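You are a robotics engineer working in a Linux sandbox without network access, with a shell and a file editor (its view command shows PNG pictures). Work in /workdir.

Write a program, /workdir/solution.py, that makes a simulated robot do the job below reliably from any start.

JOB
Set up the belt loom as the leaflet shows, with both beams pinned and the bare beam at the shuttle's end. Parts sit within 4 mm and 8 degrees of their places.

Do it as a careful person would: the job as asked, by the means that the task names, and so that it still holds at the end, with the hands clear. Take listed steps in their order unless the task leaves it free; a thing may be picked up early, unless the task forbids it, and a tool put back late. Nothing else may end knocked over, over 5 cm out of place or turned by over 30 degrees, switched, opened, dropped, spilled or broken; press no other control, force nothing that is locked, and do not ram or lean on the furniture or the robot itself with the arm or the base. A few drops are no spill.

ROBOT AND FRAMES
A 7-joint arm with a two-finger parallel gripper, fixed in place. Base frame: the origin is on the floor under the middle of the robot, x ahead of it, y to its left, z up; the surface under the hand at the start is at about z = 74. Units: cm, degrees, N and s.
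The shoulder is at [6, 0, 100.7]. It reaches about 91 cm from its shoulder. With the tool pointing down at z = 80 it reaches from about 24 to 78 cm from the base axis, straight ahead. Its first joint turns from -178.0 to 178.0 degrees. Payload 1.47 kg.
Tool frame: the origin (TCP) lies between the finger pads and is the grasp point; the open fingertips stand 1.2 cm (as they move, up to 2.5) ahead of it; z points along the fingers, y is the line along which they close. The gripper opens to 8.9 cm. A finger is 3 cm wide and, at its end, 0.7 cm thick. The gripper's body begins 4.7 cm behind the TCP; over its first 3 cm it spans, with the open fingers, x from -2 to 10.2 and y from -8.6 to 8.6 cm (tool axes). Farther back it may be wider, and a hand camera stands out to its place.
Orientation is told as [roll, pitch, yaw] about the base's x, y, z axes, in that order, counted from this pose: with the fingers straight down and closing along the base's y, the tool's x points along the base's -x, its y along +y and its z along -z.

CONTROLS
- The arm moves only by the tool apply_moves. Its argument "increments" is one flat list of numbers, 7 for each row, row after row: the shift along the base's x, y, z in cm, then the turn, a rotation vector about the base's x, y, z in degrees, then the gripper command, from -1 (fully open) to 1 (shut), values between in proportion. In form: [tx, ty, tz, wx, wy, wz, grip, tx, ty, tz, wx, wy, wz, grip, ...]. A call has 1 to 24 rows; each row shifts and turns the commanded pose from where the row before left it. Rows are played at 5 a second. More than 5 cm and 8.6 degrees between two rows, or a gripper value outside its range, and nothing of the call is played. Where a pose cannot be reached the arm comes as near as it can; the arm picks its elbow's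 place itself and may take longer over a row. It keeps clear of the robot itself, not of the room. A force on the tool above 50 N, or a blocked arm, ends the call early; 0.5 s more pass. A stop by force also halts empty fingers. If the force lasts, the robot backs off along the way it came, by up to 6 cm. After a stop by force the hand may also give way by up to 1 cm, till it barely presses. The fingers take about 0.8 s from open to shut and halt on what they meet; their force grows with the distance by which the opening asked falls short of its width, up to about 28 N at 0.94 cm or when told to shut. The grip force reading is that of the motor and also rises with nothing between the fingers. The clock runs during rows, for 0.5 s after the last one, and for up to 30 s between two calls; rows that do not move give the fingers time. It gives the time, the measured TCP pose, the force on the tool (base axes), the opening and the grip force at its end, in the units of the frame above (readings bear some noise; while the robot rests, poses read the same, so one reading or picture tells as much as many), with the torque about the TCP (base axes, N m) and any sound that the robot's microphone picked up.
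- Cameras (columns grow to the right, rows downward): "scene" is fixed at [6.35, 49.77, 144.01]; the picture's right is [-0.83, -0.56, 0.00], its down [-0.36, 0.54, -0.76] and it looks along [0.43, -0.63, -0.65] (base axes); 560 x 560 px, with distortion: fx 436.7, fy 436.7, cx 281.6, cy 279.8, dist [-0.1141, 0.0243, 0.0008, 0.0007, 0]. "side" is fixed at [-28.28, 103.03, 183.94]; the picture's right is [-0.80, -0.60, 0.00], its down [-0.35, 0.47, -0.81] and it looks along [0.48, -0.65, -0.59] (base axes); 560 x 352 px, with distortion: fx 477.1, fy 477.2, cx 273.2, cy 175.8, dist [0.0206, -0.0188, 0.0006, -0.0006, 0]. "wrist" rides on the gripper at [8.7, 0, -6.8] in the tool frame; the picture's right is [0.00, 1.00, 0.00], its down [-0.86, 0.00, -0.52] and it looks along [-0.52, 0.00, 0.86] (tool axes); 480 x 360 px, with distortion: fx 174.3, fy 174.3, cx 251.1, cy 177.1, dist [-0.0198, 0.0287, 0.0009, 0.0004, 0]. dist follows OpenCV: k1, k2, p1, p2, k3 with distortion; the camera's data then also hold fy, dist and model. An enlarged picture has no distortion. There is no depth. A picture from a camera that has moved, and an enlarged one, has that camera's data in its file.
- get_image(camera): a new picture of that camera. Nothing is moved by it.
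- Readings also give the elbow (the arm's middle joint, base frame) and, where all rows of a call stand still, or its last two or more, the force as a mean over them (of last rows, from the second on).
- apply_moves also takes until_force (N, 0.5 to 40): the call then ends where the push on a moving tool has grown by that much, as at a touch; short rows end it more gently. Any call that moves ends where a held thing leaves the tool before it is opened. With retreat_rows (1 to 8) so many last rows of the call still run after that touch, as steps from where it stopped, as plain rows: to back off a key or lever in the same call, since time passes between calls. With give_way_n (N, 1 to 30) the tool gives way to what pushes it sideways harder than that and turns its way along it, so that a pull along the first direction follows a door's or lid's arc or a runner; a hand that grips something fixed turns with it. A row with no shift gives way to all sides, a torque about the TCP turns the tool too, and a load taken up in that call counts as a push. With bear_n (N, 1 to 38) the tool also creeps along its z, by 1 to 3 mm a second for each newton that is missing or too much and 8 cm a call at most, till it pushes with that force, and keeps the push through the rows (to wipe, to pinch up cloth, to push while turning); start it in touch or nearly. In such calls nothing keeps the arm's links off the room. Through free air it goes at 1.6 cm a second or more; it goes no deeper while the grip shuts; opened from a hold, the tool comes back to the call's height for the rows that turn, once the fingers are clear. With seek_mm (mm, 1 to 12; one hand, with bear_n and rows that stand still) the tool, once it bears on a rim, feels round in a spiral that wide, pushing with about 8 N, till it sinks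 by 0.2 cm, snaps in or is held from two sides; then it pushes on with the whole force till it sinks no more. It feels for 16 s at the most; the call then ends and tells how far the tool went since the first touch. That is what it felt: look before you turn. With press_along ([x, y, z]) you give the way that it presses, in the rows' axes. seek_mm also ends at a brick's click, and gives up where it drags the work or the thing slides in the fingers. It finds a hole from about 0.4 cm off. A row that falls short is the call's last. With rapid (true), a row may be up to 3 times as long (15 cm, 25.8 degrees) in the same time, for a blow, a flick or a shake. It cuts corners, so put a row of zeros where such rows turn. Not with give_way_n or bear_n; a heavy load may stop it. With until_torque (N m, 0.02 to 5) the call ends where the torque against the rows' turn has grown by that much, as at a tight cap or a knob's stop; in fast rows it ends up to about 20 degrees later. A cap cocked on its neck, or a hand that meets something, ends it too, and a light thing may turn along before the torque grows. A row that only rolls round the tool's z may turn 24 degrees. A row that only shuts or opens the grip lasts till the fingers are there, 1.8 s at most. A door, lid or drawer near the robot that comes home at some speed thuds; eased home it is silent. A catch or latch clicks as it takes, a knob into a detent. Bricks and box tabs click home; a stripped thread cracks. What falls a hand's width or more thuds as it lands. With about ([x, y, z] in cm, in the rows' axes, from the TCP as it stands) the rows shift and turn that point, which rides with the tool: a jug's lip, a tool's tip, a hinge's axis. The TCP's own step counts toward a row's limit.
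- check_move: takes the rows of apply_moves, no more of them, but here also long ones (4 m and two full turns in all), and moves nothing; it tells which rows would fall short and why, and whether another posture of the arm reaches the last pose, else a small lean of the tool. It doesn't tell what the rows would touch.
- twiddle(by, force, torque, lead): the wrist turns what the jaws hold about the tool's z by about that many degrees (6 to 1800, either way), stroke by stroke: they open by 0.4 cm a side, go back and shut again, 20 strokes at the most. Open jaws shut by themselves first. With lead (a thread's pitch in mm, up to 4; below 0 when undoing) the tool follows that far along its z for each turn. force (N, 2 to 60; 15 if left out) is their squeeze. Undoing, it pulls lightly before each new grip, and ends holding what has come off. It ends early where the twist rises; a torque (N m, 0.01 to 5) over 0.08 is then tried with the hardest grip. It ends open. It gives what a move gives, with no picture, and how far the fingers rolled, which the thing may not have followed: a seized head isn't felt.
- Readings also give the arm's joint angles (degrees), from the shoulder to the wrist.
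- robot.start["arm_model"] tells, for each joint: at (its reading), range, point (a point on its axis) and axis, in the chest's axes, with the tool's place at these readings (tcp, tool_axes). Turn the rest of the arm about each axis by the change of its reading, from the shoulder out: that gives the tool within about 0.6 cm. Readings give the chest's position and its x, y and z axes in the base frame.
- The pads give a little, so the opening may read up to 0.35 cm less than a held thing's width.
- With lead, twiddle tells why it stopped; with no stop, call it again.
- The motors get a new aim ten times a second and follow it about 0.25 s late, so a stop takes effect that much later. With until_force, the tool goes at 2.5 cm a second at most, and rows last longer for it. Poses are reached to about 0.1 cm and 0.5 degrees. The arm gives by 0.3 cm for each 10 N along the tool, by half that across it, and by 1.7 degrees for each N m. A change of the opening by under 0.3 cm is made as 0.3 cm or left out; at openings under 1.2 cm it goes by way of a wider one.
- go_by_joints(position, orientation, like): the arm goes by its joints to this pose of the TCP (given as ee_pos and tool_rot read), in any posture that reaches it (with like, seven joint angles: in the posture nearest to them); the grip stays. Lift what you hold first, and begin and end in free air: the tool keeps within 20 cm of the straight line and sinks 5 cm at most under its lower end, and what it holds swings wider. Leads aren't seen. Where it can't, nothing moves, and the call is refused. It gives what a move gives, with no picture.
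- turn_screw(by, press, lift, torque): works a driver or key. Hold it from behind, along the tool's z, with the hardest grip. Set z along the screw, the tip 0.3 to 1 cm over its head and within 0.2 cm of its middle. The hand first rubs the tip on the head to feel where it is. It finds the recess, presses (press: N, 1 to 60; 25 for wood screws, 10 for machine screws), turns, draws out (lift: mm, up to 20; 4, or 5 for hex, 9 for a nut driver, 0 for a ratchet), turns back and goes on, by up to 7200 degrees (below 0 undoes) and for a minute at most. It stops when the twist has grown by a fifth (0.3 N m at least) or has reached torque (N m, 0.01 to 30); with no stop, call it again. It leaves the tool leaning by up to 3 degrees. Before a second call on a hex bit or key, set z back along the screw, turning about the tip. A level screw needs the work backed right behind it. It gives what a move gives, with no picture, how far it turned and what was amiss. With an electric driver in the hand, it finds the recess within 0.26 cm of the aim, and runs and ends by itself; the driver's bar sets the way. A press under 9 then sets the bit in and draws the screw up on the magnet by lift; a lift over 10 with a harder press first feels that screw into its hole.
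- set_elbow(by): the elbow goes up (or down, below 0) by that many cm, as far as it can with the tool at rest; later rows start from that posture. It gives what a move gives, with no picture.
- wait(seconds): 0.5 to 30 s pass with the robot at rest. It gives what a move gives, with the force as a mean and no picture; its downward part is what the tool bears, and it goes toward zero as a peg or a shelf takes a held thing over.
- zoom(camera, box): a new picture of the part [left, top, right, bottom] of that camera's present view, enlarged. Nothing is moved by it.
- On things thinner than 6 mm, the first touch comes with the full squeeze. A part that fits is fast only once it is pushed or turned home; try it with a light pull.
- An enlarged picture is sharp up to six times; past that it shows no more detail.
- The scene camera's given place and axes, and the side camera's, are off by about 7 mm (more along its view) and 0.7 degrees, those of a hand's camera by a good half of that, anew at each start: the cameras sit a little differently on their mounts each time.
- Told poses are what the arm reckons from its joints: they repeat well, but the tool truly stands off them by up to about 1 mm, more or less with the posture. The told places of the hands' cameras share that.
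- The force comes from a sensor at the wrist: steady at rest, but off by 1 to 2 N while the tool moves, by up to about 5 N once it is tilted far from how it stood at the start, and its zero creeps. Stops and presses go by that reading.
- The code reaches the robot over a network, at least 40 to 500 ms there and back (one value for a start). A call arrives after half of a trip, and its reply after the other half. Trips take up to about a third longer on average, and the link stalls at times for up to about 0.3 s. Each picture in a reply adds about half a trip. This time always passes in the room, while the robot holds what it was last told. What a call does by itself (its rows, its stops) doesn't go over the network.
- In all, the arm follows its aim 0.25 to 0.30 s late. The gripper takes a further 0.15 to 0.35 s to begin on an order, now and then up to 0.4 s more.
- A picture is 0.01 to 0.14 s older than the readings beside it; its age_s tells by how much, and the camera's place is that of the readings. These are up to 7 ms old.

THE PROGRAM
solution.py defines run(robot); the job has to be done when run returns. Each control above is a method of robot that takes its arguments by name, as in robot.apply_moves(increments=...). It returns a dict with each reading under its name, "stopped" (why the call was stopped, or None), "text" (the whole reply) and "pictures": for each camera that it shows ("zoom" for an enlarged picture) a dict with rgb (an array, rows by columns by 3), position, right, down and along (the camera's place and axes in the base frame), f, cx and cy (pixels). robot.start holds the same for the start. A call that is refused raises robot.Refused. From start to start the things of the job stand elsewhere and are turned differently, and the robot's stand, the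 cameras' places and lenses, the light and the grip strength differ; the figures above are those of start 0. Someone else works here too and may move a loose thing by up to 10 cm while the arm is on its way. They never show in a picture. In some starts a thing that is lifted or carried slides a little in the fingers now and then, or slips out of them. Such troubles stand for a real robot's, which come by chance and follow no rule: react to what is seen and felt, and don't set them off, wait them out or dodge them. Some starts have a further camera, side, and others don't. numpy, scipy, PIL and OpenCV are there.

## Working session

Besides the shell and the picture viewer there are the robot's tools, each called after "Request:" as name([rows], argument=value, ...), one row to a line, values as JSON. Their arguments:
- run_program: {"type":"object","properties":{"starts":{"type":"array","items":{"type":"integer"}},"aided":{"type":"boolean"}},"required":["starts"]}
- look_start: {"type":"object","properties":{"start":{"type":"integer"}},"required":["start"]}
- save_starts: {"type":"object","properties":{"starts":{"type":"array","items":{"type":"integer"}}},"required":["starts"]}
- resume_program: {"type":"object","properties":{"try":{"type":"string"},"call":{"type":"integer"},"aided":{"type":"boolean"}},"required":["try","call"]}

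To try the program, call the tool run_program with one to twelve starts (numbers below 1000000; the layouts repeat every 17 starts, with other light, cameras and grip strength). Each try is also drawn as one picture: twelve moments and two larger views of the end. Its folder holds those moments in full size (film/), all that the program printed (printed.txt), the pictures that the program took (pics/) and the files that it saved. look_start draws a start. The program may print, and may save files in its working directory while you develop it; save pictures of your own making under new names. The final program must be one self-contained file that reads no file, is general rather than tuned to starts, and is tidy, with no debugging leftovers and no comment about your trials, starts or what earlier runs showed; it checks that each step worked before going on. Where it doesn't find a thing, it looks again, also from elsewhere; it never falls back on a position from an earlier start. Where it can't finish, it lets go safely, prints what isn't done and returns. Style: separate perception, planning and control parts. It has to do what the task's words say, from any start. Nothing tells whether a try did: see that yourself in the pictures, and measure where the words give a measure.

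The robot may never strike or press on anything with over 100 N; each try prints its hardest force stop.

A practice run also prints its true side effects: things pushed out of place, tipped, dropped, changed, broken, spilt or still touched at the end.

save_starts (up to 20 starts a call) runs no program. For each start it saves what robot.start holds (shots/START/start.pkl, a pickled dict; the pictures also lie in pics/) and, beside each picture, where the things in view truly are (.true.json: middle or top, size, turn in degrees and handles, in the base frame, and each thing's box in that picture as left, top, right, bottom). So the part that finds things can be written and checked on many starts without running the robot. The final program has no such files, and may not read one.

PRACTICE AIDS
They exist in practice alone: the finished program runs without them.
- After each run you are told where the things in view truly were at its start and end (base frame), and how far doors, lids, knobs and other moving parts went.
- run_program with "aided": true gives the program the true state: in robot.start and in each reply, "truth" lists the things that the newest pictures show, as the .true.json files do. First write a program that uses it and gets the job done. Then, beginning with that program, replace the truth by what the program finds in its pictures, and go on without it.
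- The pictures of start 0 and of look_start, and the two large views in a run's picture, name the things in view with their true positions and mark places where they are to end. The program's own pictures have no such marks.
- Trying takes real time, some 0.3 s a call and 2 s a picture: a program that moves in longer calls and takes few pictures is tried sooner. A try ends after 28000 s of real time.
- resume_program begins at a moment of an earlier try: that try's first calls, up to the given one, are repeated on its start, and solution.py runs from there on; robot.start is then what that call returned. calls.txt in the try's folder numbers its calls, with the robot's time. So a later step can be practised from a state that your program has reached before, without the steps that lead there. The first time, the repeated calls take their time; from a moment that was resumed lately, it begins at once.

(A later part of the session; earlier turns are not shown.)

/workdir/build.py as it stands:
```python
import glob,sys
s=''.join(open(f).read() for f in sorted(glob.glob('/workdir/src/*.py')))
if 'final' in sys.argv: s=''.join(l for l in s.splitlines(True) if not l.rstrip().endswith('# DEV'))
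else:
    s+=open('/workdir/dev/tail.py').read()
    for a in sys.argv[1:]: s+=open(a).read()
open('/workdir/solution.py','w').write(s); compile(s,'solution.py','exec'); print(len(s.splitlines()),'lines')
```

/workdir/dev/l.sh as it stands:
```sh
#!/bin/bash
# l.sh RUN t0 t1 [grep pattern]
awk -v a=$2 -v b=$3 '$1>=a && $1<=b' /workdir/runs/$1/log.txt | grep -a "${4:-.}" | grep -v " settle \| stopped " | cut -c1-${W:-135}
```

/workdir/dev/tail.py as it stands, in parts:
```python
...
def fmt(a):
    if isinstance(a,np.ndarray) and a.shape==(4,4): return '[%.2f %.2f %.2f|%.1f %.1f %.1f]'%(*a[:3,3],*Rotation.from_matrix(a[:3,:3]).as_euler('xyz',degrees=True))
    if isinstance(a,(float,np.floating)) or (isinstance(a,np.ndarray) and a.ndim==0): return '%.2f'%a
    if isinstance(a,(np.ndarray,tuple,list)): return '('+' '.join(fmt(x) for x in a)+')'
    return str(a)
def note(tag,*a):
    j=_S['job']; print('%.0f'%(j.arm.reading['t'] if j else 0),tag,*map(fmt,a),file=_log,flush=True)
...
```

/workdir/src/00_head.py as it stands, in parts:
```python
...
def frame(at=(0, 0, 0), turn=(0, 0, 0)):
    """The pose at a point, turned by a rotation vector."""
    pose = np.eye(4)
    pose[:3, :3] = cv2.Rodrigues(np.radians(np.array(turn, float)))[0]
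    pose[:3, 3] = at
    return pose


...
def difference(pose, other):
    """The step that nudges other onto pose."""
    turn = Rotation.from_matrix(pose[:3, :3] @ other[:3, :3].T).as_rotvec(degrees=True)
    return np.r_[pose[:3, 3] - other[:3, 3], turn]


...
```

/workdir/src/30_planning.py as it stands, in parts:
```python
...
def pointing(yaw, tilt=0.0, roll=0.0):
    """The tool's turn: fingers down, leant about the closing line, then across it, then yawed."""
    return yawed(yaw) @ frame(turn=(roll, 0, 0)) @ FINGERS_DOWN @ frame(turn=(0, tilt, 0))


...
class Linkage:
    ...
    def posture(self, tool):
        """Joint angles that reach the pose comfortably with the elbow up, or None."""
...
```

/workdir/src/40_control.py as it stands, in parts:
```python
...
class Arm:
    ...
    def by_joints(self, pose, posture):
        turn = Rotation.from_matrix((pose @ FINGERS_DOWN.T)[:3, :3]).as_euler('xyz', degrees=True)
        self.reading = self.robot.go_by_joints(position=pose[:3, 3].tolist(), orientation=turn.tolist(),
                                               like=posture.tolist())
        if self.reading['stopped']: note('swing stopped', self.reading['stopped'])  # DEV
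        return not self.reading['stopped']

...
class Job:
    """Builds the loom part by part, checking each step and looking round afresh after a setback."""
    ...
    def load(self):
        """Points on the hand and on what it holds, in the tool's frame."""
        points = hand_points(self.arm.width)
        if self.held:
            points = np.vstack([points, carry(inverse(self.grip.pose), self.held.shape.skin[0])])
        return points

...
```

Request:
run_program(starts=[41,42,43,44,45,46,47,48,49,50,51], aided=true)

```text
start 41: the program ran to its end; ended at 792 s after 449 calls; force stops 0; side effects: none; picture: runs/011_start41/film.png
truly, at the start (base frame, cm): loom base middle [50.3, -9.5, 75.3], turned -91.0 degrees; short post middle [60.1, 13.9, 77.8], turned -123.0 degrees; short post middle [25.1, -1.6, 77.8], turned -161.0 degrees; short post middle [30.9, -0.6, 77.8], turned 23.0 degrees; short post middle [61.5, 24.0, 77.8], turned -54.0 degrees; tall post middle [51.2, 22.9, 80.8], turned -100.0 degrees; tall post middle [50.1, 17.0, 80.8], turned -100.0 degrees; red warp beam middle [42.6, -31.6, 75.2], turned -97.0 degrees; bare beam middle [45.5, -39.2, 75.2], turned -99.0 degrees; heddle rod middle [58.8, -47.7, 77.9], turned -101.0 degrees; brass pin middle [55.1, -51.0, 78.9], turned -101.0 degrees; brass pin middle [61.0, -52.2, 78.9], turned -101.0 degrees; weaving shuttle middle [33.6, 22.0, 75.2], turned -123.0 degrees; post rack middle [48.2, 23.5, 75.3], turned -100.0 degrees; leaflet middle [76.6, -6.8, 87.3], turned -83.0 degrees
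truly, at the end (base frame, cm): loom base middle [50.1, -9.6, 75.3], turned -90.0 degrees; short post middle [54.9, -23.1, 78.8], turned -90.0 degrees; short post middle [25.1, -1.6, 77.8], turned -161.0 degrees; short post middle [54.9, 3.9, 78.8], turned 90.0 degrees; short post middle [45.3, 3.9, 78.8], turned -88.0 degrees; tall post middle [51.2, 22.9, 80.8], turned -100.0 degrees; tall post middle [50.1, 17.0, 80.8], turned -100.0 degrees; red warp beam middle [42.6, -31.6, 75.2], turned -97.0 degrees; bare beam middle [45.5, -39.2, 75.2], turned -99.0 degrees; heddle rod middle [58.8, -47.7, 77.9], turned -101.0 degrees; brass pin middle [55.1, -51.0, 78.9], turned -101.0 degrees; brass pin middle [61.0, -52.2, 78.9], turned -101.0 degrees; weaving shuttle middle [50.1, -15.0, 77.2], turned 90.0 degrees; post rack middle [48.2, 23.5, 75.3], turned -100.0 degrees
The loom is not finished, as it found no way there; nothing moved. Not seen in place: 1 x short post, 2 x tall post, 1 x red warp beam, 1 x bare beam, 2 x pin, 1 x heddle rod

start 42: the program ran to its end; ended at 652 s after 417 calls; force stops 0; side effects: none; picture: runs/011_start42/film.png
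truly, at the start (base frame, cm): loom base middle [36.5, -5.6, 75.3], turned -92.0 degrees; short post middle [61.6, 14.0, 77.8], turned 153.0 degrees; short post middle [55.1, -0.6, 77.8], turned -64.0 degrees; short post middle [50.4, 2.4, 77.8], turned 92.0 degrees; short post middle [61.7, 30.6, 77.8], turned -9.0 degrees; tall post middle [52.6, 24.3, 80.8], turned -79.0 degrees; tall post middle [53.8, 18.4, 80.8], turned -79.0 degrees; red warp beam middle [49.6, -26.2, 75.2], turned -84.0 degrees; bare beam middle [50.4, -33.6, 75.2], turned -90.0 degrees; heddle rod middle [42.8, -44.4, 77.9], turned -107.0 degrees; brass pin middle [38.8, -47.3, 78.9], turned -107.0 degrees; brass pin middle [44.5, -49.1, 78.9], turned -107.0 degrees; weaving shuttle middle [35.5, 22.7, 75.2], turned -59.0 degrees; leaflet middle [77.9, -1.3, 87.3], turned -96.0 degrees; post rack middle [49.7, 23.7, 75.3], turned -79.0 degrees
truly, at the end (base frame, cm): loom base middle [36.1, -5.8, 75.3], turned -91.0 degrees; short post middle [40.7, -19.3, 78.8], turned -91.0 degrees; short post middle [31.0, -19.2, 78.8], turned 89.0 degrees; short post middle [41.1, 7.7, 78.8], turned 89.0 degrees; short post middle [31.6, 7.8, 78.8], turned 89.0 degrees; tall post middle [41.0, -3.4, 80.8], turned -91.0 degrees; tall post middle [31.4, -3.2, 80.8], turned -91.0 degrees; red warp beam middle [36.4, 7.8, 81.0], turned 89.0 degrees; bare beam middle [36.0, -19.3, 81.0], turned 89.0 degrees; heddle rod middle [36.2, -3.3, 84.8], turned 89.0 degrees; brass pin middle [28.5, 7.9, 79.7], turned -106.0 degrees; brass pin middle [28.2, -19.1, 79.7], turned -94.0 degrees; weaving shuttle middle [35.9, -11.2, 77.2], turned -91.0 degrees; pin rack middle [42.4, -45.8, 75.8], turned -107.0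 degrees; post rack middle [49.7, 23.7, 75.3], turned -79.0 degrees

start 43: the program ran to its end; ended at 751 s after 470 calls; force stops 0; side effects: none; picture: runs/011_start43/film.png
truly, at the start (base frame, cm): loom base middle [45.4, -10.6, 75.3], turned 160.0 degrees; short post middle [67.5, 25.5, 77.8], turned 132.0 degrees; short post middle [48.8, 35.1, 77.8], turned -150.0 degrees; short post middle [62.7, 31.9, 75.1], turned -16.0 degrees; short post middle [67.4, 12.2, 77.8], turned -125.0 degrees; tall post middle [58.1, 17.1, 80.8], turned -82.0 degrees; tall post middle [58.9, 11.2, 80.8], turned -82.0 degrees; red warp beam middle [41.2, -29.6, 75.2], turned 86.0 degrees; bare beam middle [48.1, -37.2, 75.2], turned -92.0 degrees; heddle rod middle [50.5, -47.4, 77.9], turned -58.0 degrees; brass pin middle [50.0, -52.4, 78.9], turned -58.0 degrees; brass pin middle [55.1, -49.2, 78.9], turned -58.0 degrees; weaving shuttle middle [38.7, 19.8, 75.2], turned 48.0 degrees; leaflet middle [81.6, -9.4, 87.3], turned -88.0 degrees; post rack middle [55.1, 16.7, 75.3], turned -82.0 degrees; pin rack middle [51.2, -48.7, 75.8], turned -58.0 degrees
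truly, at the end (base frame, cm): loom base middle [45.4, -10.6, 75.3], turned 160.0 degrees; short post middle [56.4, -19.8, 78.8], turned 159.0 degrees; short post middle [59.8, -10.9, 78.8], turned -21.0 degrees; short post middle [31.1, -10.4, 78.8], turned -20.0 degrees; short post middle [34.5, -1.4, 78.8], turned 160.0 degrees; tall post middle [49.4, -7.0, 80.8], turned -20.0 degrees; tall post middle [46.1, -16.0, 80.8], turned 160.0 degrees; red warp beam middle [58.1, -15.4, 81.0], turned 160.0 degrees; bare beam middle [32.8, -5.9, 81.0], turned -20.0 degrees; heddle rod middle [47.8, -11.5, 84.8], turned -20.0 degrees; brass pin middle [60.8, -8.1, 79.7], turned 56.0 degrees; brass pin middle [35.5, 1.4, 79.7], turned 130.0 degrees; weaving shuttle middle [40.3, -8.8, 77.2], turned -20.0 degrees; pin rack middle [51.2, -48.7, 75.8], turned -58.0 degrees; leaflet middle [81.6, -9.4, 87.3], turned -88.0 degrees; post rack middle [55.1, 16.7, 75.3], turned -82.0 degrees

start 44: the program ran to its end; ended at 627 s after 452 calls; force stops 0; side effects: none; picture: runs/011_start44/film.png
truly, at the start (base frame, cm): loom base middle [41.8, 3.9, 75.3], turned -157.0 degrees; short post middle [47.0, 44.6, 75.2], turned 89.0 degrees; short post middle [59.2, 31.9, 77.8], turned -111.0 degrees; short post middle [60.5, 22.9, 77.8], turned 121.0 degrees; short post middle [70.8, 34.2, 77.8], turned -88.0 degrees; tall post middle [52.1, 30.3, 80.8], turned -85.0 degrees; tall post middle [52.6, 24.3, 80.8], turned -85.0 degrees; red warp beam middle [37.0, -20.4, 75.2], turned -110.0 degrees; bare beam middle [48.0, -27.5, 75.2], turned -90.0 degrees; heddle rod middle [42.5, -37.7, 77.9], turned -123.0 degrees; brass pin middle [37.8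, -39.5, 78.9], turned -123.0 degrees; brass pin middle [42.8, -42.7, 78.9], turned -123.0 degrees; weaving shuttle middle [31.3, 27.4, 75.2], turned 21.0 degrees; pin rack middle [41.6, -39.0, 75.8], turned -123.0 degrees; leaflet middle [76.6, -7.6, 87.3], turned -88.0 degrees
truly, at the end (base frame, cm): loom base middle [41.8, 3.9, 75.3], turned -157.0 degrees; short post middle [27.5, 3.1, 78.8], turned 23.0 degrees; short post middle [56.1, 4.7, 78.8], turned 23.0 degrees; short post middle [52.4, 13.5, 78.8], turned 22.0 degrees; short post middle [31.2, -5.8, 78.8], turned 23.0 degrees; tall post middle [46.0, 0.4, 80.8], turned -157.0 degrees; tall post middle [42.3, 9.3, 80.8], turned -157.0 degrees; red warp beam middle [54.3, 9.1, 81.0], turned 23.0 degrees; bare beam middle [29.3, -1.2, 81.0], turned -157.0 degrees; heddle rod middle [44.2, 4.9, 84.8], turned 23.0 degrees; brass pin middle [26.3, 6.0, 79.7], turned 81.0 degrees; brass pin middle [51.3, 16.4, 79.7], turned -19.0 degrees; weaving shuttle middle [36.7, 1.8, 77.2], turned -157.0 degrees; leaflet middle [76.6, -7.6, 87.3], turned -88.0 degrees; post rack middle [49.1, 30.1, 75.3], turned -85.0 degrees; pin rack middle [41.6, -39.0, 75.8], turned -123.0 degrees

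start 45: the program ran to its end; ended at 709 s after 499 calls; force stops 0; side effects: none; picture: runs/011_start45/film.png
truly, at the start (base frame, cm): loom base middle [55.3, 4.8, 75.3], turned -91.0 degrees; short post middle [38.9, 31.5, 77.8], turned -152.0 degrees; short post middle [69.4, 14.1, 77.8], turned 129.0 degrees; short post middle [40.3, -9.9, 77.8], turned 44.0 degrees; short post middle [35.0, 25.1, 77.8], turned -19.0 degrees; tall post middle [64.3, 36.5, 80.8], turned -110.0 degrees; tall post middle [62.3, 30.9, 80.8], turned -110.0 degrees; red warp beam middle [60.6, -17.6, 75.2], turned -87.0 degrees; bare beam middle [60.2, -22.7, 75.2], turned -86.0 degrees; heddle rod middle [50.8, -31.8, 77.9], turned -108.0 degrees; brass pin middle [46.7, -34.6, 78.9], turned -108.0 degrees; brass pin middle [52.4, -36.5, 78.9], turned -108.0 degrees; weaving shuttle middle [39.8, 15.0, 75.2], turned 164.0 degrees; pin rack middle [50.3, -33.2, 75.8], turned -108.0 degrees
truly, at the end (base frame, cm): loom base middle [55.1, 4.3, 75.3], turned -90.0 degrees; short post middle [50.1, -9.1, 78.8], turned -90.0 degrees; short post middle [59.8, -9.2, 78.8], turned -91.0 degrees; short post middle [50.3, 17.9, 78.8], turned 89.0 degrees; short post middle [60.0, 17.8, 78.8], turned -90.0 degrees; tall post middle [50.3, 6.9, 80.8], turned -90.0 degrees; tall post middle [59.9, 6.8, 80.8], turned -91.0 degrees; red warp beam middle [55.3, 17.9, 81.0], turned 89.0 degrees; bare beam middle [55.0, -9.1, 81.0], turned -91.0 degrees; heddle rod middle [55.2, 6.8, 84.8], turned -90.0 degrees; brass pin middle [47.2, -9.0, 79.7], turned 166.0 degrees; brass pin middle [47.5, 18.0, 79.7], turned -30.0 degrees; weaving shuttle middle [55.0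, -1.2, 77.2], turned 89.0 degrees; leaflet middle [84.4, 5.3, 87.3], turned -90.0 degrees; pin rack middle [50.3, -33.2, 75.8], turned -108.0 degrees

start 46: the program ran to its end; ended at 697 s after 456 calls; force stops 0; side effects: none; picture: runs/011_start46/film.png
truly, at the start (base frame, cm): loom base middle [42.0, -11.7, 75.3], turned 172.0 degrees; short post middle [58.3, 34.6, 77.8], turned 95.0 degrees; short post middle [29.6, 27.6, 77.8], turned -58.0 degrees; short post middle [32.1, 12.0, 77.8], turned -2.0 degrees; short post middle [52.5, 30.2, 77.8], turned 167.0 degrees; tall post middle [54.8, 14.6, 80.8], turned -95.0 degrees; tall post middle [54.2, 8.6, 80.8], turned -95.0 degrees; red warp beam middle [49.1, -27.3, 75.2], turned -91.0 degrees; bare beam middle [50.5, -35.1, 75.2], turned -85.0 degrees; heddle rod middle [41.4, -41.9, 77.9], turned -91.0 degrees; brass pin middle [38.3, -45.8, 78.9], turned -91.0 degrees; brass pin middle [44.3, -45.9, 78.9], turned -91.0 degrees; weaving shuttle middle [32.3, 18.9, 75.2], turned -105.0 degrees; pin rack middle [41.3, -43.4, 75.8], turned -91.0 degrees
truly, at the end (base frame, cm): loom base middle [41.6, -12.0, 75.3], turned 172.0 degrees; short post middle [33.9, 36.5, 77.8], turned -90.0 degrees; short post middle [54.3, -18.7, 78.8], turned 172.0 degrees; short post middle [55.6, -9.1, 78.8], turned 172.0 degrees; short post middle [52.5, 30.2, 77.8], turned 167.0 degrees; tall post middle [54.8, 14.6, 80.8], turned -95.0 degrees; tall post middle [54.2, 8.6, 80.8], turned -95.0 degrees; red warp beam middle [49.1, -27.3, 75.2], turned -91.0 degrees; bare beam middle [50.5, -35.1, 75.2], turned -85.0 degrees; heddle rod middle [41.4, -41.9, 77.9], turned -91.0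 degrees; brass pin middle [38.3, -45.8, 78.9], turned -91.0 degrees; brass pin middle [44.3, -45.9, 78.9], turned -91.0 degrees; weaving shuttle middle [36.2, -11.2, 77.2], turned 172.0 degrees; post rack middle [51.8, 14.9, 75.3], turned -95.0 degrees
The loom is not finished, as it found no way there; nothing moved. Not seen in place: 2 x short post, 2 x tall post, 1 x red warp beam, 1 x bare beam, 2 x pin, 1 x heddle rod

start 47: the program ran to its end; ended at 1017 s after 566 calls; force stops 0; side effects: none; picture: runs/011_start47/film.png
truly, at the start (base frame, cm): loom base middle [49.7, -8.0, 75.3], turned -24.0 degrees; short post middle [35.5, 13.4, 77.8], turned 45.0 degrees; short post middle [77.6, 24.7, 77.8], turned -98.0 degrees; short post middle [69.0, 12.5, 77.8], turned 52.0 degrees; short post middle [57.8, 34.0, 77.8], turned 44.0 degrees; tall post middle [61.1, 18.9, 80.8], turned -88.0 degrees; tall post middle [61.4, 12.9, 80.8], turned -88.0 degrees; red warp beam middle [55.4, -30.0, 75.2], turned -91.0 degrees; bare beam middle [59.0, -39.1, 75.2], turned -94.0 degrees; heddle rod middle [48.6, -48.1, 77.9], turned -96.0 degrees; brass pin middle [45.2, -51.8, 78.9], turned -96.0 degrees; brass pin middle [51.2, -52.4, 78.9], turned -96.0 degrees; weaving shuttle middle [44.7, 27.0, 75.2], turned -155.0 degrees; pin rack middle [48.4, -49.6, 75.8], turned -96.0 degrees
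truly, at the end (base frame, cm): loom base middle [49.5, -8.1, 75.3], turned -25.0 degrees; short post middle [39.2, 1.8, 78.8], turned 156.0 degrees; short post middle [63.7, -9.3, 78.8], turned -25.0 degrees; short post middle [59.7, -18.1, 78.8], turned 156.0 degrees; short post middle [35.2, -6.9, 78.8], turned -24.0 degrees; tall post middle [45.2, -11.4, 80.8], turned -25.0 degrees; tall post middle [49.1, -2.8, 80.8], turned 156.0 degrees; red warp beam middle [37.2, -2.6, 81.0], turned -24.0 degrees; bare beam middle [58.9, -42.8, 75.2], turned -98.0 degrees; heddle rod middle [40.5, -30.4, 74.8], turned 0.0 degrees; brass pin middle [45.2, -51.8, 78.9], turned -96.0 degrees; brass pin middle [51.2, -52.4, 78.9], turned -96.0 degrees; weaving shuttle middle [54.6, -10.4, 77.2], turned 156.0 degrees; post rack middle [58.1, 18.7, 75.3], turned -88.0 degrees
The loom is not finished, as no way was found to fit the bare beam. Not seen in place: 1 x bare beam, 2 x pin, 1 x heddle rod

start 48: the program ran to its end; ended at 749 s after 494 calls; force stops 0; side effects: none; picture: runs/011_start48/film.png
truly, at the start (base frame, cm): loom base middle [46.7, -1.3, 75.3], turned -173.0 degrees; short post middle [54.1, 50.9, 77.8], turned -77.0 degrees; short post middle [31.4, 19.8, 77.8], turned -159.0 degrees; short post middle [45.6, 17.3, 75.2], turned 26.0 degrees; short post middle [34.6, 34.6, 77.8], turned -13.0 degrees; tall post middle [60.8, 24.7, 80.8], turned -87.0 degrees; tall post middle [61.0, 18.7, 80.8], turned -87.0 degrees; red warp beam middle [46.8, -17.6, 75.2], turned -94.0 degrees; bare beam middle [46.6, -23.3, 75.2], turned -86.0 degrees; heddle rod middle [49.2, -33.8, 77.9], turned -122.0 degrees; brass pin middle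 [44.5, -35.6, 78.9], turned -122.0 degrees; brass pin middle [49.7, -38.8, 78.9], turned -122.0 degrees; weaving shuttle middle [42.2, 21.7, 75.2], turned -87.0 degrees; pin rack middle [48.4, -35.1, 75.8], turned -122.0 degrees; leaflet middle [78.1, 0.1, 87.3], turned -87.0 degrees
truly, at the end (base frame, cm): loom base middle [45.6, -1.5, 75.3], turned -173.0 degrees; short post middle [31.6, 1.7, 78.8], turned -173.0 degrees; short post middle [58.5, 4.8, 78.8], turned 6.0 degrees; short post middle [32.7, -7.8, 78.8], turned -174.0 degrees; short post middle [59.5, -4.7, 78.8], turned -173.0 degrees; tall post middle [48.6, -6.0, 80.8], turned -174.0 degrees; tall post middle [47.5, 3.6, 80.8], turned 7.0 degrees; red warp beam middle [59.0, 0.2, 81.0], turned -174.0 degrees; bare beam middle [32.2, -3.1, 81.0], turned -173.0 degrees; heddle rod middle [48.1, -1.3, 84.8], turned 6.0 degrees; brass pin middle [31.2, 4.7, 79.7], turned 177.0 degrees; brass pin middle [58.2, 7.9, 79.7], turned 172.0 degrees; weaving shuttle middle [40.2, -2.2, 77.2], turned -173.0 degrees; pin rack middle [48.4, -35.1, 75.8], turned -122.0 degrees; leaflet middle [78.1, 0.1, 87.3], turned -87.0 degrees; post rack middle [57.8, 24.6, 75.3], turned -87.0 degrees

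start 49: the program ran to its end; ended at 576 s after 444 calls; force stops 0; side effects: none; picture: runs/011_start49/film.png
truly, at the start (base frame, cm): loom base middle [43.7, 10.0, 75.3], turned 29.0 degrees; short post middle [33.1, 34.6, 77.8], turned -4.0 degrees; short post middle [60.9, 30.2, 77.8], turned -31.0 degrees; short post middle [27.3, 34.5, 77.8], turned 91.0 degrees; short post middle [38.8, 45.9, 77.8], turned -137.0 degrees; tall post middle [53.9, 37.7, 80.8], turned -90.0 degrees; tall post middle [53.9, 31.7, 80.8], turned -90.0 degrees; red warp beam middle [51.6, -11.3, 75.2], turned -80.0 degrees; bare beam middle [48.2, -17.8, 75.2], turned -87.0 degrees; heddle rod middle [42.9, -26.0, 77.9], turned -100.0 degrees; brass pin middle [39.3, -29.4, 78.9], turned -100.0 degrees; brass pin middle [45.2, -30.4, 78.9], turned -100.0 degrees; weaving shuttle middle [40.4, 36.4, 75.2], turned -3.0 degrees; pin rack middle [42.7, -27.5, 75.8], turned -100.0 degrees; leaflet middle [75.1, 5.7, 87.3], turned -93.0 degrees
truly, at the end (base frame, cm): loom base middle [43.7, 10.0, 75.3], turned 29.0 degrees; short post middle [29.6, 7.8, 78.8], turned -151.0 degrees; short post middle [53.3, 20.7, 78.8], turned -151.0 degrees; short post middle [34.2, -0.7, 78.8], turned 29.0 degrees; short post middle [57.8, 12.3, 78.8], turned -152.0 degrees; tall post middle [39.2, 13.0, 80.8], turned 29.0 degrees; tall post middle [43.8, 4.6, 80.8], turned 29.0 degrees; red warp beam middle [31.8, 3.6, 81.0], turned 29.0 degrees; bare beam middle [55.5, 16.5, 81.0], turned -152.0 degrees; heddle rod middle [41.5, 9.0, 84.8], turned -151.0 degrees; brass pin middle [35.6, -3.2, 79.7], turned 13.0 degrees; brass pin middle [59.3, 9.6, 79.7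], turned 103.0 degrees; weaving shuttle middle [48.5, 12.7, 77.2], turned -151.0 degrees; leaflet middle [75.1, 5.7, 87.3], turned -93.0 degrees; pin rack middle [42.7, -27.5, 75.8], turned -100.0 degrees; post rack middle [50.9, 37.7, 75.3], turned -90.0 degrees

start 50: the program ran to its end; ended at 607 s after 456 calls; force stops 0; side effects: none; picture: runs/011_start50/film.png
truly, at the start (base frame, cm): loom base middle [57.6, -0.4, 75.3], turned -82.0 degrees; short post middle [50.3, 42.3, 77.8], turned -51.0 degrees; short post middle [72.7, -4.2, 77.8], turned -108.0 degrees; short post middle [74.1, 17.5, 77.8], turned 67.0 degrees; short post middle [76.7, 27.7, 77.8], turned 172.0 degrees; tall post middle [63.4, 28.8, 80.8], turned -91.0 degrees; tall post middle [63.3, 22.8, 80.8], turned -91.0 degrees; red warp beam middle [62.1, -22.1, 75.2], turned -91.0 degrees; bare beam middle [55.9, -27.8, 75.2], turned -84.0 degrees; heddle rod middle [54.1, -36.4, 77.9], turned -80.0 degrees; brass pin middle [51.9, -40.9, 78.9], turned -80.0 degrees; brass pin middle [57.7, -39.8, 78.9], turned -80.0 degrees; weaving shuttle middle [41.6, 22.9, 75.2], turned 117.0 degrees; pin rack middle [54.3, -37.9, 75.8], turned -80.0 degrees
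truly, at the end (base frame, cm): loom base middle [57.4, -0.5, 75.3], turned -82.0 degrees; short post middle [50.8, 12.3, 78.8], turned -82.0 degrees; short post middle [60.4, 13.5, 78.8], turned -82.0 degrees; short post middle [63.9, -13.2, 78.8], turned 98.0 degrees; short post middle [54.4, -14.5, 78.8], turned -83.0 degrees; tall post middle [52.3, 1.4, 80.8], turned -82.0 degrees; tall post middle [61.9, 2.6, 80.8], turned -82.0 degrees; red warp beam middle [55.9, 12.9, 81.0], turned -83.0 degrees; bare beam middle [59.2, -13.8, 81.0], turned 97.0 degrees; heddle rod middle [57.0, 2.0, 84.8], turned -83.0 degrees; brass pin middle [51.5, -14.8, 79.7], turned 143.0 degrees; brass pin middle [48.1, 12.0, 79.7], turned -83.0 degrees; weaving shuttle middle [58.2, -6.0, 77.2], turned 97.0 degrees; leaflet middle [88.8, -5.4, 87.3], turned -93.0 degrees; pin rack middle [54.3, -37.9, 75.8], turned -79.0 degrees; post rack middle [60.4, 28.9, 75.3], turned -91.0 degrees

start 51: the program ran to its end; ended at 565 s after 421 calls; force stops 0; side effects: none; picture: runs/011_start51/film.png
truly, at the start (base frame, cm): loom base middle [48.2, -12.5, 75.3], turned 174.0 degrees; short post middle [43.8, 20.3, 77.8], turned 157.0 degrees; short post middle [69.0, 25.5, 77.8], turned -108.0 degrees; short post middle [69.9, -2.7, 77.8], turned 130.0 degrees; short post middle [62.6, 26.9, 77.8], turned 83.0 degrees; tall post middle [61.3, 10.0, 80.8], turned -90.0 degrees; tall post middle [61.3, 4.0, 80.8], turned -90.0 degrees; red warp beam middle [55.1, -31.5, 75.2], turned -93.0 degrees; bare beam middle [67.0, -37.6, 75.2], turned -90.0 degrees; heddle rod middle [42.6, -47.4, 77.9], turned -75.0 degrees; brass pin middle [40.8, -52.0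, 78.9], turned -75.0 degrees; brass pin middle [46.6, -50.4, 78.9], turned -75.0 degrees; weaving shuttle middle [40.2, 10.5, 75.2], turned -103.0 degrees; post rack middle [58.3, 10.0, 75.3], turned -90.0 degrees
truly, at the end (base frame, cm): loom base middle [48.2, -12.5, 75.3], turned 174.0 degrees; short post middle [34.2, -15.8, 78.8], turned 175.0 degrees; short post middle [35.3, -6.3, 78.8], turned 174.0 degrees; short post middle [61.1, -18.8, 78.8], turned 174.0 degrees; short post middle [62.2, -9.2, 78.8], turned 173.0 degrees; tall post middle [51.2, -8.0, 80.8], turned 174.0 degrees; tall post middle [50.2, -17.6, 80.8], turned -6.0 degrees; red warp beam middle [61.7, -14.0, 81.0], turned 173.0 degrees; bare beam middle [34.8, -11.0, 81.0], turned 174.0 degrees; heddle rod middle [50.7, -12.9, 84.8], turned 174.0 degrees; brass pin middle [35.6, -3.3, 79.7], turned 113.0 degrees; brass pin middle [62.6, -6.3, 79.7], turned 98.0 degrees; weaving shuttle middle [42.7, -11.9, 77.2], turned -7.0 degrees; pin rack middle [43.0, -48.8, 75.8], turned -75.0 degrees; post rack middle [58.3, 10.0, 75.3], turned -90.0 degrees; leaflet middle [83.7, 0.5, 87.3], turned -92.0 degrees
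```

```bash
cd /workdir; python3 dev/s.py 011 6
```

```text
## 011_start41 792 END real 871 cpu 144
shu sho~ sho sho sho*0 sho*0 sho*0 sho*0 sho*0 sho*0 sho*0 sho*0 sho*0 sho*0 sho*0 sho*0 {'found': 0.53, 'insp': 0.66, 'edge': 0.67, 'held': 0.77, 'base': 0.55}
  288 Error: refused
  292 SETBACK it found no way there; nothing moved
  332 Error: refused
  337 SETBACK it found no way there; nothing moved
  380 Error: refused
  384 SETBACK it found no way there; nothing moved
## 011_start42 651 END real 826 cpu 94
shu sho~ sho~ sho sho~ tal tal red bar pin pin hed {'found': 0.56, 'insp': 0.64, 'edge': 0.66, 'held': 0.69, 'base': 0.54, '-final': -0.15}
## 011_start43 750 END real 983 cpu 175
shu sho sho sho~ sho>T*0 sho~*2 tal tal~ red bar pin pin hed {'found': 0.19, 'insp': 0.5, 'edge': 0.63, 'held': 0.62, 'base': 0.63, '-final': -0.13}
  396 slid sho~ [1.13, 0.92, 4.7] 0.62>0.45
  396 slid sho~ [1.07, 1.1, -0.87] 0.74>0.45
  479 slid tal [-0.02, 0.4, 0.02] 0.82>0.61
  479 slid tal [-0.02, 0.4, 0.02] 0.82>0.61
  628 slid pin [0.0, 0.25, 1.08] 0.85>0.73
  726 slid hed [-0.05, 0.21, -0.04] 0.72>0.69
## 011_start44 626 END real 836 cpu 104
shu sho sho sho sho>T*0 sho tal tal~ red bar pin pin hed {'found': 0.38, 'insp': 0.48, 'edge': 0.62, 'held': 0.63, 'base': 0.47, '-final': -0.16}
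  275 slid sho>T [-0.21, 0.17, -0.89] 0.63>0.58
  555 slid pin [-0.27, 0.25, 0.23] 0.78>0.67
  555 slid pin [-0.23, 0.21, -0.02] 0.78>0.67
## 011_start45 709 END real 853 cpu 105
shu sho~ sho~ sho~ sho~ tal*0 tal>T*0 tal~ tal red bar pin pin hed {'found': 0.61, 'insp': 0.62, 'edge': 0.66, 'held': 0.69, 'base': 0.46, '-final': -0.15}
  316 SETBACK the tall post slipped out of the fingers
## 011_start46 697 END real 919 cpu 136
shu sho~ sho sho*0 sho*0 sho*0 sho*0 sho*0 sho*0 sho*0 sho*0 sho*0 sho*0 sho*0 sho*0 {'found': 0.56, 'insp': 0.64, 'edge': 0.68, 'held': 0.72, 'base': 0.54}
  202 Error: refused
  206 SETBACK it found no way there; nothing moved
  230 Error: refused
  240 SETBACK it found no way there; nothing moved
  263 Error: refused
  274 SETBACK it found no way there; nothing moved
## 011_start47 1017 END real 1117 cpu 242
shu sho~ sho*0 sho~ sho~ sho tal tal red bar*0 hed>T*0 {'found': 0.4, 'insp': 0.53, 'edge': 0.67, 'held': 0.71, 'base': 0.65}
  184 SETBACK the short post slipped out of the fingers
  444 slid tal [-0.22, 0.09, -1.2] 0.78>0.66
  538 SETBACK the bare beam slipped out of the fingers
  617 SETBACK no way was found to fit the bare beam
  653 SETBACK no way was found to fit the bare beam
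  698 SETBACK no way was found to fit the bare beam
## 011_start48 749 END real 935 cpu 112
shu sho~ sho~ sho sho>T*0 sho*0 sho~ tal tal~ red bar pin pin hed {'found': 0.61, 'insp': 0.66, 'edge': 0.69, 'held': 0.7, 'base': 0.38, '-final': -0.16}
  316 stranger 6.75
  316 SETBACK something on the table has been moved
  397 SETBACK the short post is not where it was put
## 011_start49 576 END real 734 cpu 90
shu sho sho~ sho sho tal tal red bar pin pin hed {'found': 0.52, 'insp': 0.5, 'edge': 0.68, 'held': 0.71, 'base': 0.53, '-final': -0.21}
## 011_start50 607 END real 851 cpu 121
shu sho~ sho sho~ sho tal tal red bar pin pin hed {'found': 0.27, 'insp': 0.56, 'edge': 0.59, 'held': 0.64, 'base': 0.55, '-final': -0.27}
  205 slid sho [-0.09, 0.26, 0.62] 0.73>0.64
  298 slid sho [-0.06, 0.23, 0.63] 0.78>0.65
  538 slid pin [-0.22, 0.23, 0.21] 0.69>0.58
## 011_start51 564 END real 726 cpu 89
shu sho sho sho sho~ tal tal red bar pin pin hed {'found': 0.54, 'insp': 0.44, 'edge': 0.5, 'held': 0.69, 'base': 0.44, '-final': -0.22}
  533 slid hed [-0.04, 0.3, -0.62] 0.71>0.57
  533 slid hed [-0.04, 0.3, -0.63] 0.71>0.57
```

```bash
cd /workdir && W=170 dev/l.sh 011_start41 280 295; W=170 dev/l.sh 011_start46 180 300 "plan\|SETB\|Err"; grep -n -B1 -A3 -i "refus\|no way" runs/011_start41/calls.txt | head -20 | cut -c1-250; grep " seek" runs/011*/log.txt | cut -d/ -f2- | tr '\n' ';'
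```

```text
280 lowered (-0.01 -0.03 -0.05) (-0.90 0.70 2.10)
284 truth short post (54.90 3.90 78.80) 90.00 0
284 base (-0.00 0.01 -0.01 -0.04 0.00 0.04) 0.56
284 guess short post [54.93 3.84 78.87|0.7 0.3 90.8] 0.69
284 guess short post [54.92 3.84 78.85|0.7 0.3 90.8] 0.70
284 inspect short post [54.92 3.84 78.85|0.7 0.3 90.8] (0.04 -0.01 0.05 -0.26 0.37 0.51) 0.70 0.70
284 show 21 inspect
284 check [-13.46 4.82 3.50|0.6 0.2 -179.0]
284 ==== plan short post 2.99 [25.19 -2.02 80.01|180.0 -20.2 109.0] [45.64 -23.09 81.02|-179.9 -20.1 179.8] 2.00 2.00 True
288 Error: refused
292 SETBACK it found no way there; nothing moved
183 ==== plan short post 0.00 [58.29 34.66 79.91|-179.7 -0.4 3.8] [27.60 -14.83 81.09|179.9 0.1 -98.2] 2.00 2.00 True
202 Error: refused
206 SETBACK it found no way there; nothing moved
230 ==== plan short post 0.00 [38.18 42.02 108.93|-179.9 12.0 108.0] [27.59 -14.85 81.09|-179.9 -0.1 81.8] None 2.00 True
230 Error: refused
240 SETBACK it found no way there; nothing moved
263 ==== plan short post 0.00 [42.15 41.96 109.00|-179.9 12.0 72.0] [27.59 -14.85 81.09|-179.9 -0.1 81.8] None 2.00 True
263 Error: refused
274 SETBACK it found no way there; nothing moved
011_start41/log.txt:180 seek (-0.69 -0.21 -0.07);011_start42/log.txt:161 seek (-0.12 0.00 -0.03);011_start42/log.txt:213 seek (-0.78 -0.01 -0.09);011_start42/log.txt:303 seek (-0.01 0.05 -0.02);011_start43/log.txt:298 seek (-0.01 -0.04 -0.12);011_start43/log.txt:395 seek (0.04 0.00 1.55);011_start43/log.txt:509 seek (0.18 0.10 -0.11);011_start44/log.txt:397 seek (-0.05 -0.06 -0.08);011_start45/log.txt:154 seek (-0.61 -0.58 -0.10);011_start45/log.txt:201 seek (-0.15 -0.09 -0.07);011_start45/log.txt:241 seek (-0.10 0.03 -0.03);011_start45/log.txt:290 seek (-0.15 -0.01 -0.09);011_start45/log.txt:425 seek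 (-0.09 0.04 -0.15);011_start46/log.txt:145 seek (-0.55 -0.31 -0.00);011_start47/log.txt:155 seek (0.01 -0.07 -0.07);011_start47/log.txt:269 seek (0.02 0.02 -0.02);011_start47/log.txt:325 seek (-0.54 -0.15 0.03);011_start48/log.txt:162 seek (-0.40 -0.10 -0.04);011_start48/log.txt:225 seek (-0.39 0.17 -0.02);011_start48/log.txt:394 seek (-0.09 0.01 0.03);011_start48/log.txt:518 seek (-0.72 -0.26 -0.03);011_start49/log.txt:177 seek (-0.09 0.03 0.14);011_start50/log.txt:176 seek (-0.09 -0.03 -0.07);011_start50/log.txt:268 seek (-0.44 -0.04 -0.05);011_start51/log.txt:255 seek (-0.03 0.06 -0.09);
```

View /workdir/runs/011_start47/film.png

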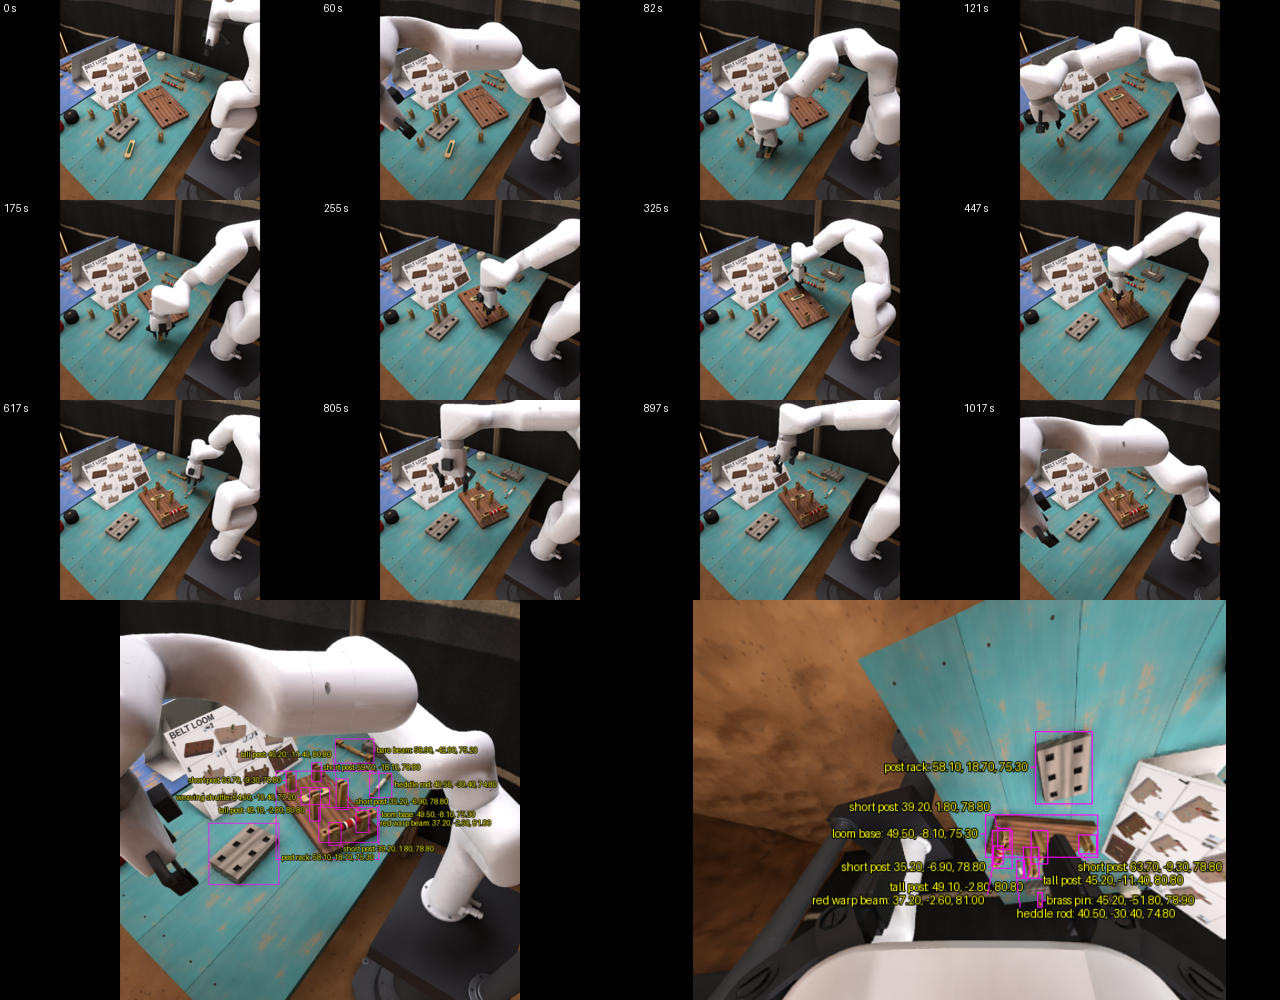

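```bash
cd /workdir && awk '$0~/go_by|Refus|refus/' runs/011_start46/calls.txt | sed -n 15,26p | cut -c1-260; echo; awk '$0~/go_by|Refus|refus/' runs/011_start41/calls.txt | sed -n 19,25p | cut -c1-260; python3 -c "
import pickle,numpy as np;d=pickle.load(open('/workdir/shots/0/start.pkl','rb'));print({k:np.round(v,1).tolist() for k,v in d['arm_model'].items() if not isinstance(v,str)})"
```

```text
63 107.2 s go_by_joints
76 125.6 s go_by_joints
95 153.7 s go_by_joints
107 169.4 s go_by_joints
124 188.7 s go_by_joints
136 204.4 s go_by_joints
137 206.5 s go_by_joints
139 210.4 s go_by_joints
141 212.9 s go_by_joints
143 214.8 s go_by_joints
145 216.9 s go_by_joints
147 219.7 s go_by_joints

134 241.7 s go_by_joints
146 260.0 s go_by_joints
170 290.0 s go_by_joints
171 292.0 s go_by_joints
174 298.3 s go_by_joints
176 301.3 s go_by_joints
178 303.8 s go_by_jointsTraceback (most recent call last):
  File "<string>", line 2, in <module>
    import pickle,numpy as np;d=pickle.load(open('/workdir/shots/0/start.pkl','rb'));print({k:np.round(v,1).tolist() for k,v in d['arm_model'].items() if not isinstance(v,str)})
                                                                                              ~~~~~~~~^^^^^
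    return _wrapfunc(a, 'round', decimals=decimals, out=out)
    return _wrapit(obj, method, *args, **kwds)
    result = getattr(arr, method)(*args, **kwds)
numpy._core._exceptions._UFuncOutputCastingError: Cannot cast ufunc 'multiply' output from dtype('float64') to dtype('bool') with casting rule 'same_kind'
```

```bash
cd /workdir && cat > dev/x3.py <<'EOF'
def _run(robot):
    j=Job(robot); arm=j.arm; L=arm.linkage
    note('model',L.points,L.axes,L.readings,L.ranges)
    first=True
    for az in (-34,10):
      for rel in (0,60,120,180,240,300):
        for z in (93,99,106):
            out=[]
            for r in (32,28,25,22,19,16):
                p=frame((6+r*np.cos(np.radians(az)),r*np.sin(np.radians(az)),z))@pointing(az+rel)
                q=L.posture(p)
                if q is None: out.append('%d:-'%r); continue
                c=robot.check_move(increments=[*map(float,difference(p,arm.tool)),-1])
                try: arm.by_joints(p,q); s='ok'
                except robot.Refused as e: s='NO'; note('  ',r,q,c['text'][:300].replace('\n',' '))
                if first: note(c); first=False
                out.append('%d:%s'%(r,s)+('' if s=='NO' or abs(q-arm.reading['joint angles']).max()<8 else fmt(np.array(arm.reading['joint angles']))))
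            note('X',az,rel,z,*out)
      break
EOF
python3 build.py dev/x3.py
```

```text
1916 lines
```

Request:
run_program(starts=[46], aided=true)

```text
start 46: the program ran to its end; ended at 47 s after 180 calls; force stops 0; side effects: none; picture: runs/012_start46/film.png
truly, at the start (base frame, cm): loom base middle [42.0, -11.7, 75.3], turned 172.0 degrees; short post middle [58.3, 34.6, 77.8], turned 95.0 degrees; short post middle [29.6, 27.6, 77.8], turned -58.0 degrees; short post middle [32.1, 12.0, 77.8], turned -2.0 degrees; short post middle [52.5, 30.2, 77.8], turned 167.0 degrees; tall post middle [54.8, 14.6, 80.8], turned -95.0 degrees; tall post middle [54.2, 8.6, 80.8], turned -95.0 degrees; red warp beam middle [49.1, -27.3, 75.2], turned -91.0 degrees; bare beam middle [50.5, -35.1, 75.2], turned -85.0 degrees; heddle rod middle [41.4, -41.9, 77.9], turned -91.0 degrees; brass pin middle [38.3, -45.8, 78.9], turned -91.0 degrees; brass pin middle [44.3, -45.9, 78.9], turned -91.0 degrees; weaving shuttle middle [32.3, 18.9, 75.2], turned -105.0 degrees; pin rack middle [41.3, -43.4, 75.8], turned -91.0 degrees
truly, at the end (base frame, cm): loom base middle [42.0, -11.7, 75.3], turned 172.0 degrees; short post middle [58.3, 34.6, 77.8], turned 95.0 degrees; short post middle [29.6, 27.6, 77.8], turned -58.0 degrees; short post middle [32.1, 12.0, 77.8], turned -2.0 degrees; short post middle [52.5, 30.2, 77.8], turned 167.0 degrees; tall post middle [54.8, 14.6, 80.8], turned -95.0 degrees; tall post middle [54.2, 8.6, 80.8], turned -95.0 degrees; red warp beam middle [49.1, -27.3, 75.2], turned -91.0 degrees; bare beam middle [50.5, -35.1, 75.2], turned -85.0 degrees; heddle rod middle [41.4, -41.9, 77.9], turned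 -91.0 degrees; brass pin middle [38.3, -45.8, 78.9], turned -91.0 degrees; brass pin middle [44.3, -45.9, 78.9], turned -91.0 degrees; weaving shuttle middle [32.3, 18.9, 75.2], turned -105.0 degrees; pin rack middle [41.3, -43.4, 75.8], turned -91.0 degrees
```

```bash
cd /workdir && cut -c1-520 runs/012_start46/log.txt | head -70
```

```text
0 model ((5.98 0.00 100.70) (5.98 0.00 100.70) (-0.99 8.13 127.97) (2.20 4.43 129.89) (24.93 -21.97 125.48) (24.93 -21.97 125.48) (29.89 -27.74 115.79)) ((0.00 0.00 1.00) (0.76 0.65 0.00) (-0.24 0.28 0.93) (0.76 0.65 -0.00) (0.61 -0.71 -0.34) (0.76 0.65 -0.00) (0.00 -0.00 -1.00)) (-49.39 -21.44 0.13 131.41 0.03 69.98 130.71) ((-175.00 175.00) (-116.00 118.00) (-175.00 175.00) (-3.00 181.00) (-175.00 175.00) (-95.00 178.00) (-175.00 175.00))
0 X -34 0 93 32:- 28:- 25:- 22:- 19:- 16:-
0 X -34 0 99 32:- 28:- 25:- 22:- 19:- 16:-
0 X -34 0 106 32:- 28:- 25:- 22:- 19:- 16:-
1 {'stopped': None, 'text': 'every row is in reach', 'every row is in reach': '', 'truth': [{'name': 'loom base', 'centre': [42.0, -11.7, 75.3], 'size': [33.0, 19.0, 2.6], 'yaw': 172.0, 'tilt': 0, 'foot_top_z': [74.0, 76.6]}, {'name': 'short post', 'centre': [58.3, 34.6, 77.8], 'size': [2.5, 2.2, 7.6], 'yaw': 95.0, 'tilt': 0, 'foot_top_z': [74.0, 81.6]}, {'name': 'short post', 'centre': [29.6, 27.6, 77.8], 'size': [2.5, 2.2, 7.6], 'yaw': -58.0, 'tilt': 0, 'foot_top_z': [74.0, 81.6]}, {'name': 'short post', 'centre'
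2    25 (-33.98 -44.70 0.00 159.86 -0.00 64.85 120.01) every row is in reach
2    22 (-33.98 -53.36 0.00 163.84 -0.00 69.52 120.02) every row is in reach
2    19 (-33.98 -62.93 0.00 167.37 -0.00 75.57 120.02) every row is in reach
2    16 (-33.97 -73.17 0.00 170.26 -0.00 82.92 120.03) every row is in reach
2 X -34 60 93 32:ok 28:ok 25:NO 22:NO 19:NO 16:NO
5    25 (-33.99 -46.61 0.00 150.94 -0.00 75.67 120.01) every row is in reach
5    22 (-33.98 -54.11 0.00 154.35 -0.00 79.77 120.02) every row is in reach
5    19 (-33.98 -61.96 0.00 157.25 -0.00 84.72 120.02) every row is in reach
5    16 (-33.97 -70.13 0.00 159.60 -0.00 90.53 120.02) every row is in reach
5 X -34 60 99 32:ok 28:ok 25:NO 22:NO 19:NO 16:NO
8    25 (-33.99 -45.53 0.00 138.93 -0.00 86.60 120.01) every row is in reach
8    22 (-33.99 -51.92 0.00 141.89 -0.00 90.04 120.01) every row is in reach
8    19 (-33.98 -58.36 0.00 144.36 -0.00 94.01 120.02) every row is in reach
8    16 (-33.98 -64.85 0.00 146.27 -0.00 98.58 120.02) every row is in reach
8 X -34 60 106 32:ok 28:ok 25:NO 22:NO 19:NO 16:NO
12    25 (-33.98 -44.69 0.00 159.85 -0.00 64.84 60.02) every row is in reach
12    22 (-33.97 -53.35 0.00 163.84 -0.00 69.51 60.03) every row is in reach
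12    19 (-33.97 -62.92 0.00 167.36 -0.00 75.56 60.03) every row is in reach
12    16 (-33.96 -73.16 0.00 170.25 -0.00 82.91 60.04) every row is in reach
12 X -34 120 93 32:ok 28:ok 25:NO 22:NO 19:NO 16:NO
15    25 (-33.98 -46.60 0.00 150.93 -0.00 75.67 60.02) every row is in reach
15    22 (-33.97 -54.10 0.00 154.34 -0.00 79.77 60.02) every row is in reach
15    19 (-33.97 -61.95 0.00 157.25 -0.00 84.71 60.03) every row is in reach
15    16 (-33.96 -70.12 0.00 159.60 -0.00 90.52 60.04) every row is in reach
15 X -34 120 99 32:ok 28:ok 25:NO 22:NO 19:NO 16:NO
18    25 (-33.98 -45.52 0.00 138.93 -0.00 86.60 60.02) every row is in reach
18    22 (-33.98 -51.91 0.00 141.88 -0.00 90.03 60.02) every row is in reach
18    19 (-33.97 -58.36 0.00 144.36 -0.00 94.00 60.03) every row is in reach
18    16 (-33.97 -64.84 0.00 146.27 -0.00 98.58 60.03) every row is in reach
18 X -34 120 106 32:ok 28:ok 25:NO 22:NO 19:NO 16:NO
22    25 (-33.96 -44.69 0.00 159.85 -0.00 64.84 0.03) every row is in reach
22    22 (-33.96 -53.35 0.00 163.84 -0.00 69.52 0.04) every row is in reach
22    19 (-33.95 -62.92 0.00 167.36 -0.00 75.56 0.05) every row is in reach
22    16 (-33.94 -73.16 0.00 170.25 -0.00 82.91 0.06) every row is in reach
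22 X -34 180 93 32:ok 28:ok 25:NO 22:NO 19:NO 16:NO
24    25 (-33.97 -46.60 0.00 150.94 -0.00 75.67 0.03) every row is in reach
24    22 (-33.96 -54.10 0.00 154.34 -0.00 79.77 0.04) every row is in reach
24    19 (-33.95 -61.95 0.00 157.25 -0.00 84.71 0.05) every row is in reach
24    16 (-33.94 -70.12 0.00 159.60 -0.00 90.53 0.05) every row is in reach
24 X -34 180 99 32:ok 28:ok 25:NO 22:NO 19:NO 16:NO
27    25 (-33.97 -45.52 0.00 138.93 -0.00 86.60 0.03) every row is in reach
27    22 (-33.96 -51.91 0.00 141.88 -0.00 90.03 0.04) every row is in reach
27    19 (-33.96 -58.36 0.00 144.36 -0.00 94.00 0.04) every row is in reach
27    16 (-33.95 -64.85 0.00 146.27 -0.00 98.58 0.05) every row is in reach
27 X -34 180 106 32:ok 28:ok 25:NO 22:NO 19:NO 16:NO
31    25 (-33.96 -44.71 0.00 159.86 -0.00 64.85 -59.96) every row is in reach
31    22 (-33.95 -53.37 0.00 163.85 -0.00 69.52 -59.96) every row is in reach
31    19 (-33.95 -62.94 0.00 167.37 -0.00 75.58 -59.95) every row is in reach
31    16 (-33.93 -73.18 0.00 170.26 -0.00 82.93 -59.94) every row is in reach
31 X -34 240 93 32:ok 28:ok 25:NO 22:NO 19:NO 16:NO
34    25 (-33.96 -46.61 0.00 150.94 -0.00 75.67 -59.96) every row is in reach
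34    22 (-33.96 -54.12 0.00 154.35 -0.00 79.77 -59.96) every row is in reach
34    19 (-33.95 -61.97 0.00 157.25 -0.00 84.72 -59.95) every row is in reach
34    16 (-33.94 -70.14 0.00 159.60 -0.00 90.54 -59.94) every row is in reach
34 X -34 240 99 32:ok 28:ok 25:NO 22:NO 19:NO 16:NO
37    25 (-33.96 -45.53 0.00 138.93 -0.00 86.60 -59.96) every row is in reach
37    22 (-33.96 -51.92 0.00 141.89 -0.00 90.04 -59.96) every row is in reach
37    19 (-33.95 -58.37 0.00 144.36 -0.00 94.01 -59.95) every row is in reach
37    16 (-33.94 -64.86 0.00 146.27 -0.00 98.59 -59.94) every row is in reach
37 X -34 240 106 32:ok 28:ok 25:NO 22:NO 19:NO 16:NO
40    25 (-33.97 -44.72 0.00 159.87 -0.00 64.85 -119.97) every row is in reach
40    22 (-33.96 -53.38 0.00 163.85 -0.00 69.53 -119.97) every row is in reach
40    19 (-33.96 -62.95 0.00 167.37 -0.00 75.58 -119.96) every row is in reach
40    16 (-33.95 -73.20 0.00 170.26 -0.00 82.94 -119.95) every row is in reach
40 X -34 300 93 32:ok 28:ok 25:NO 22:NO 19:NO 16:NO
```

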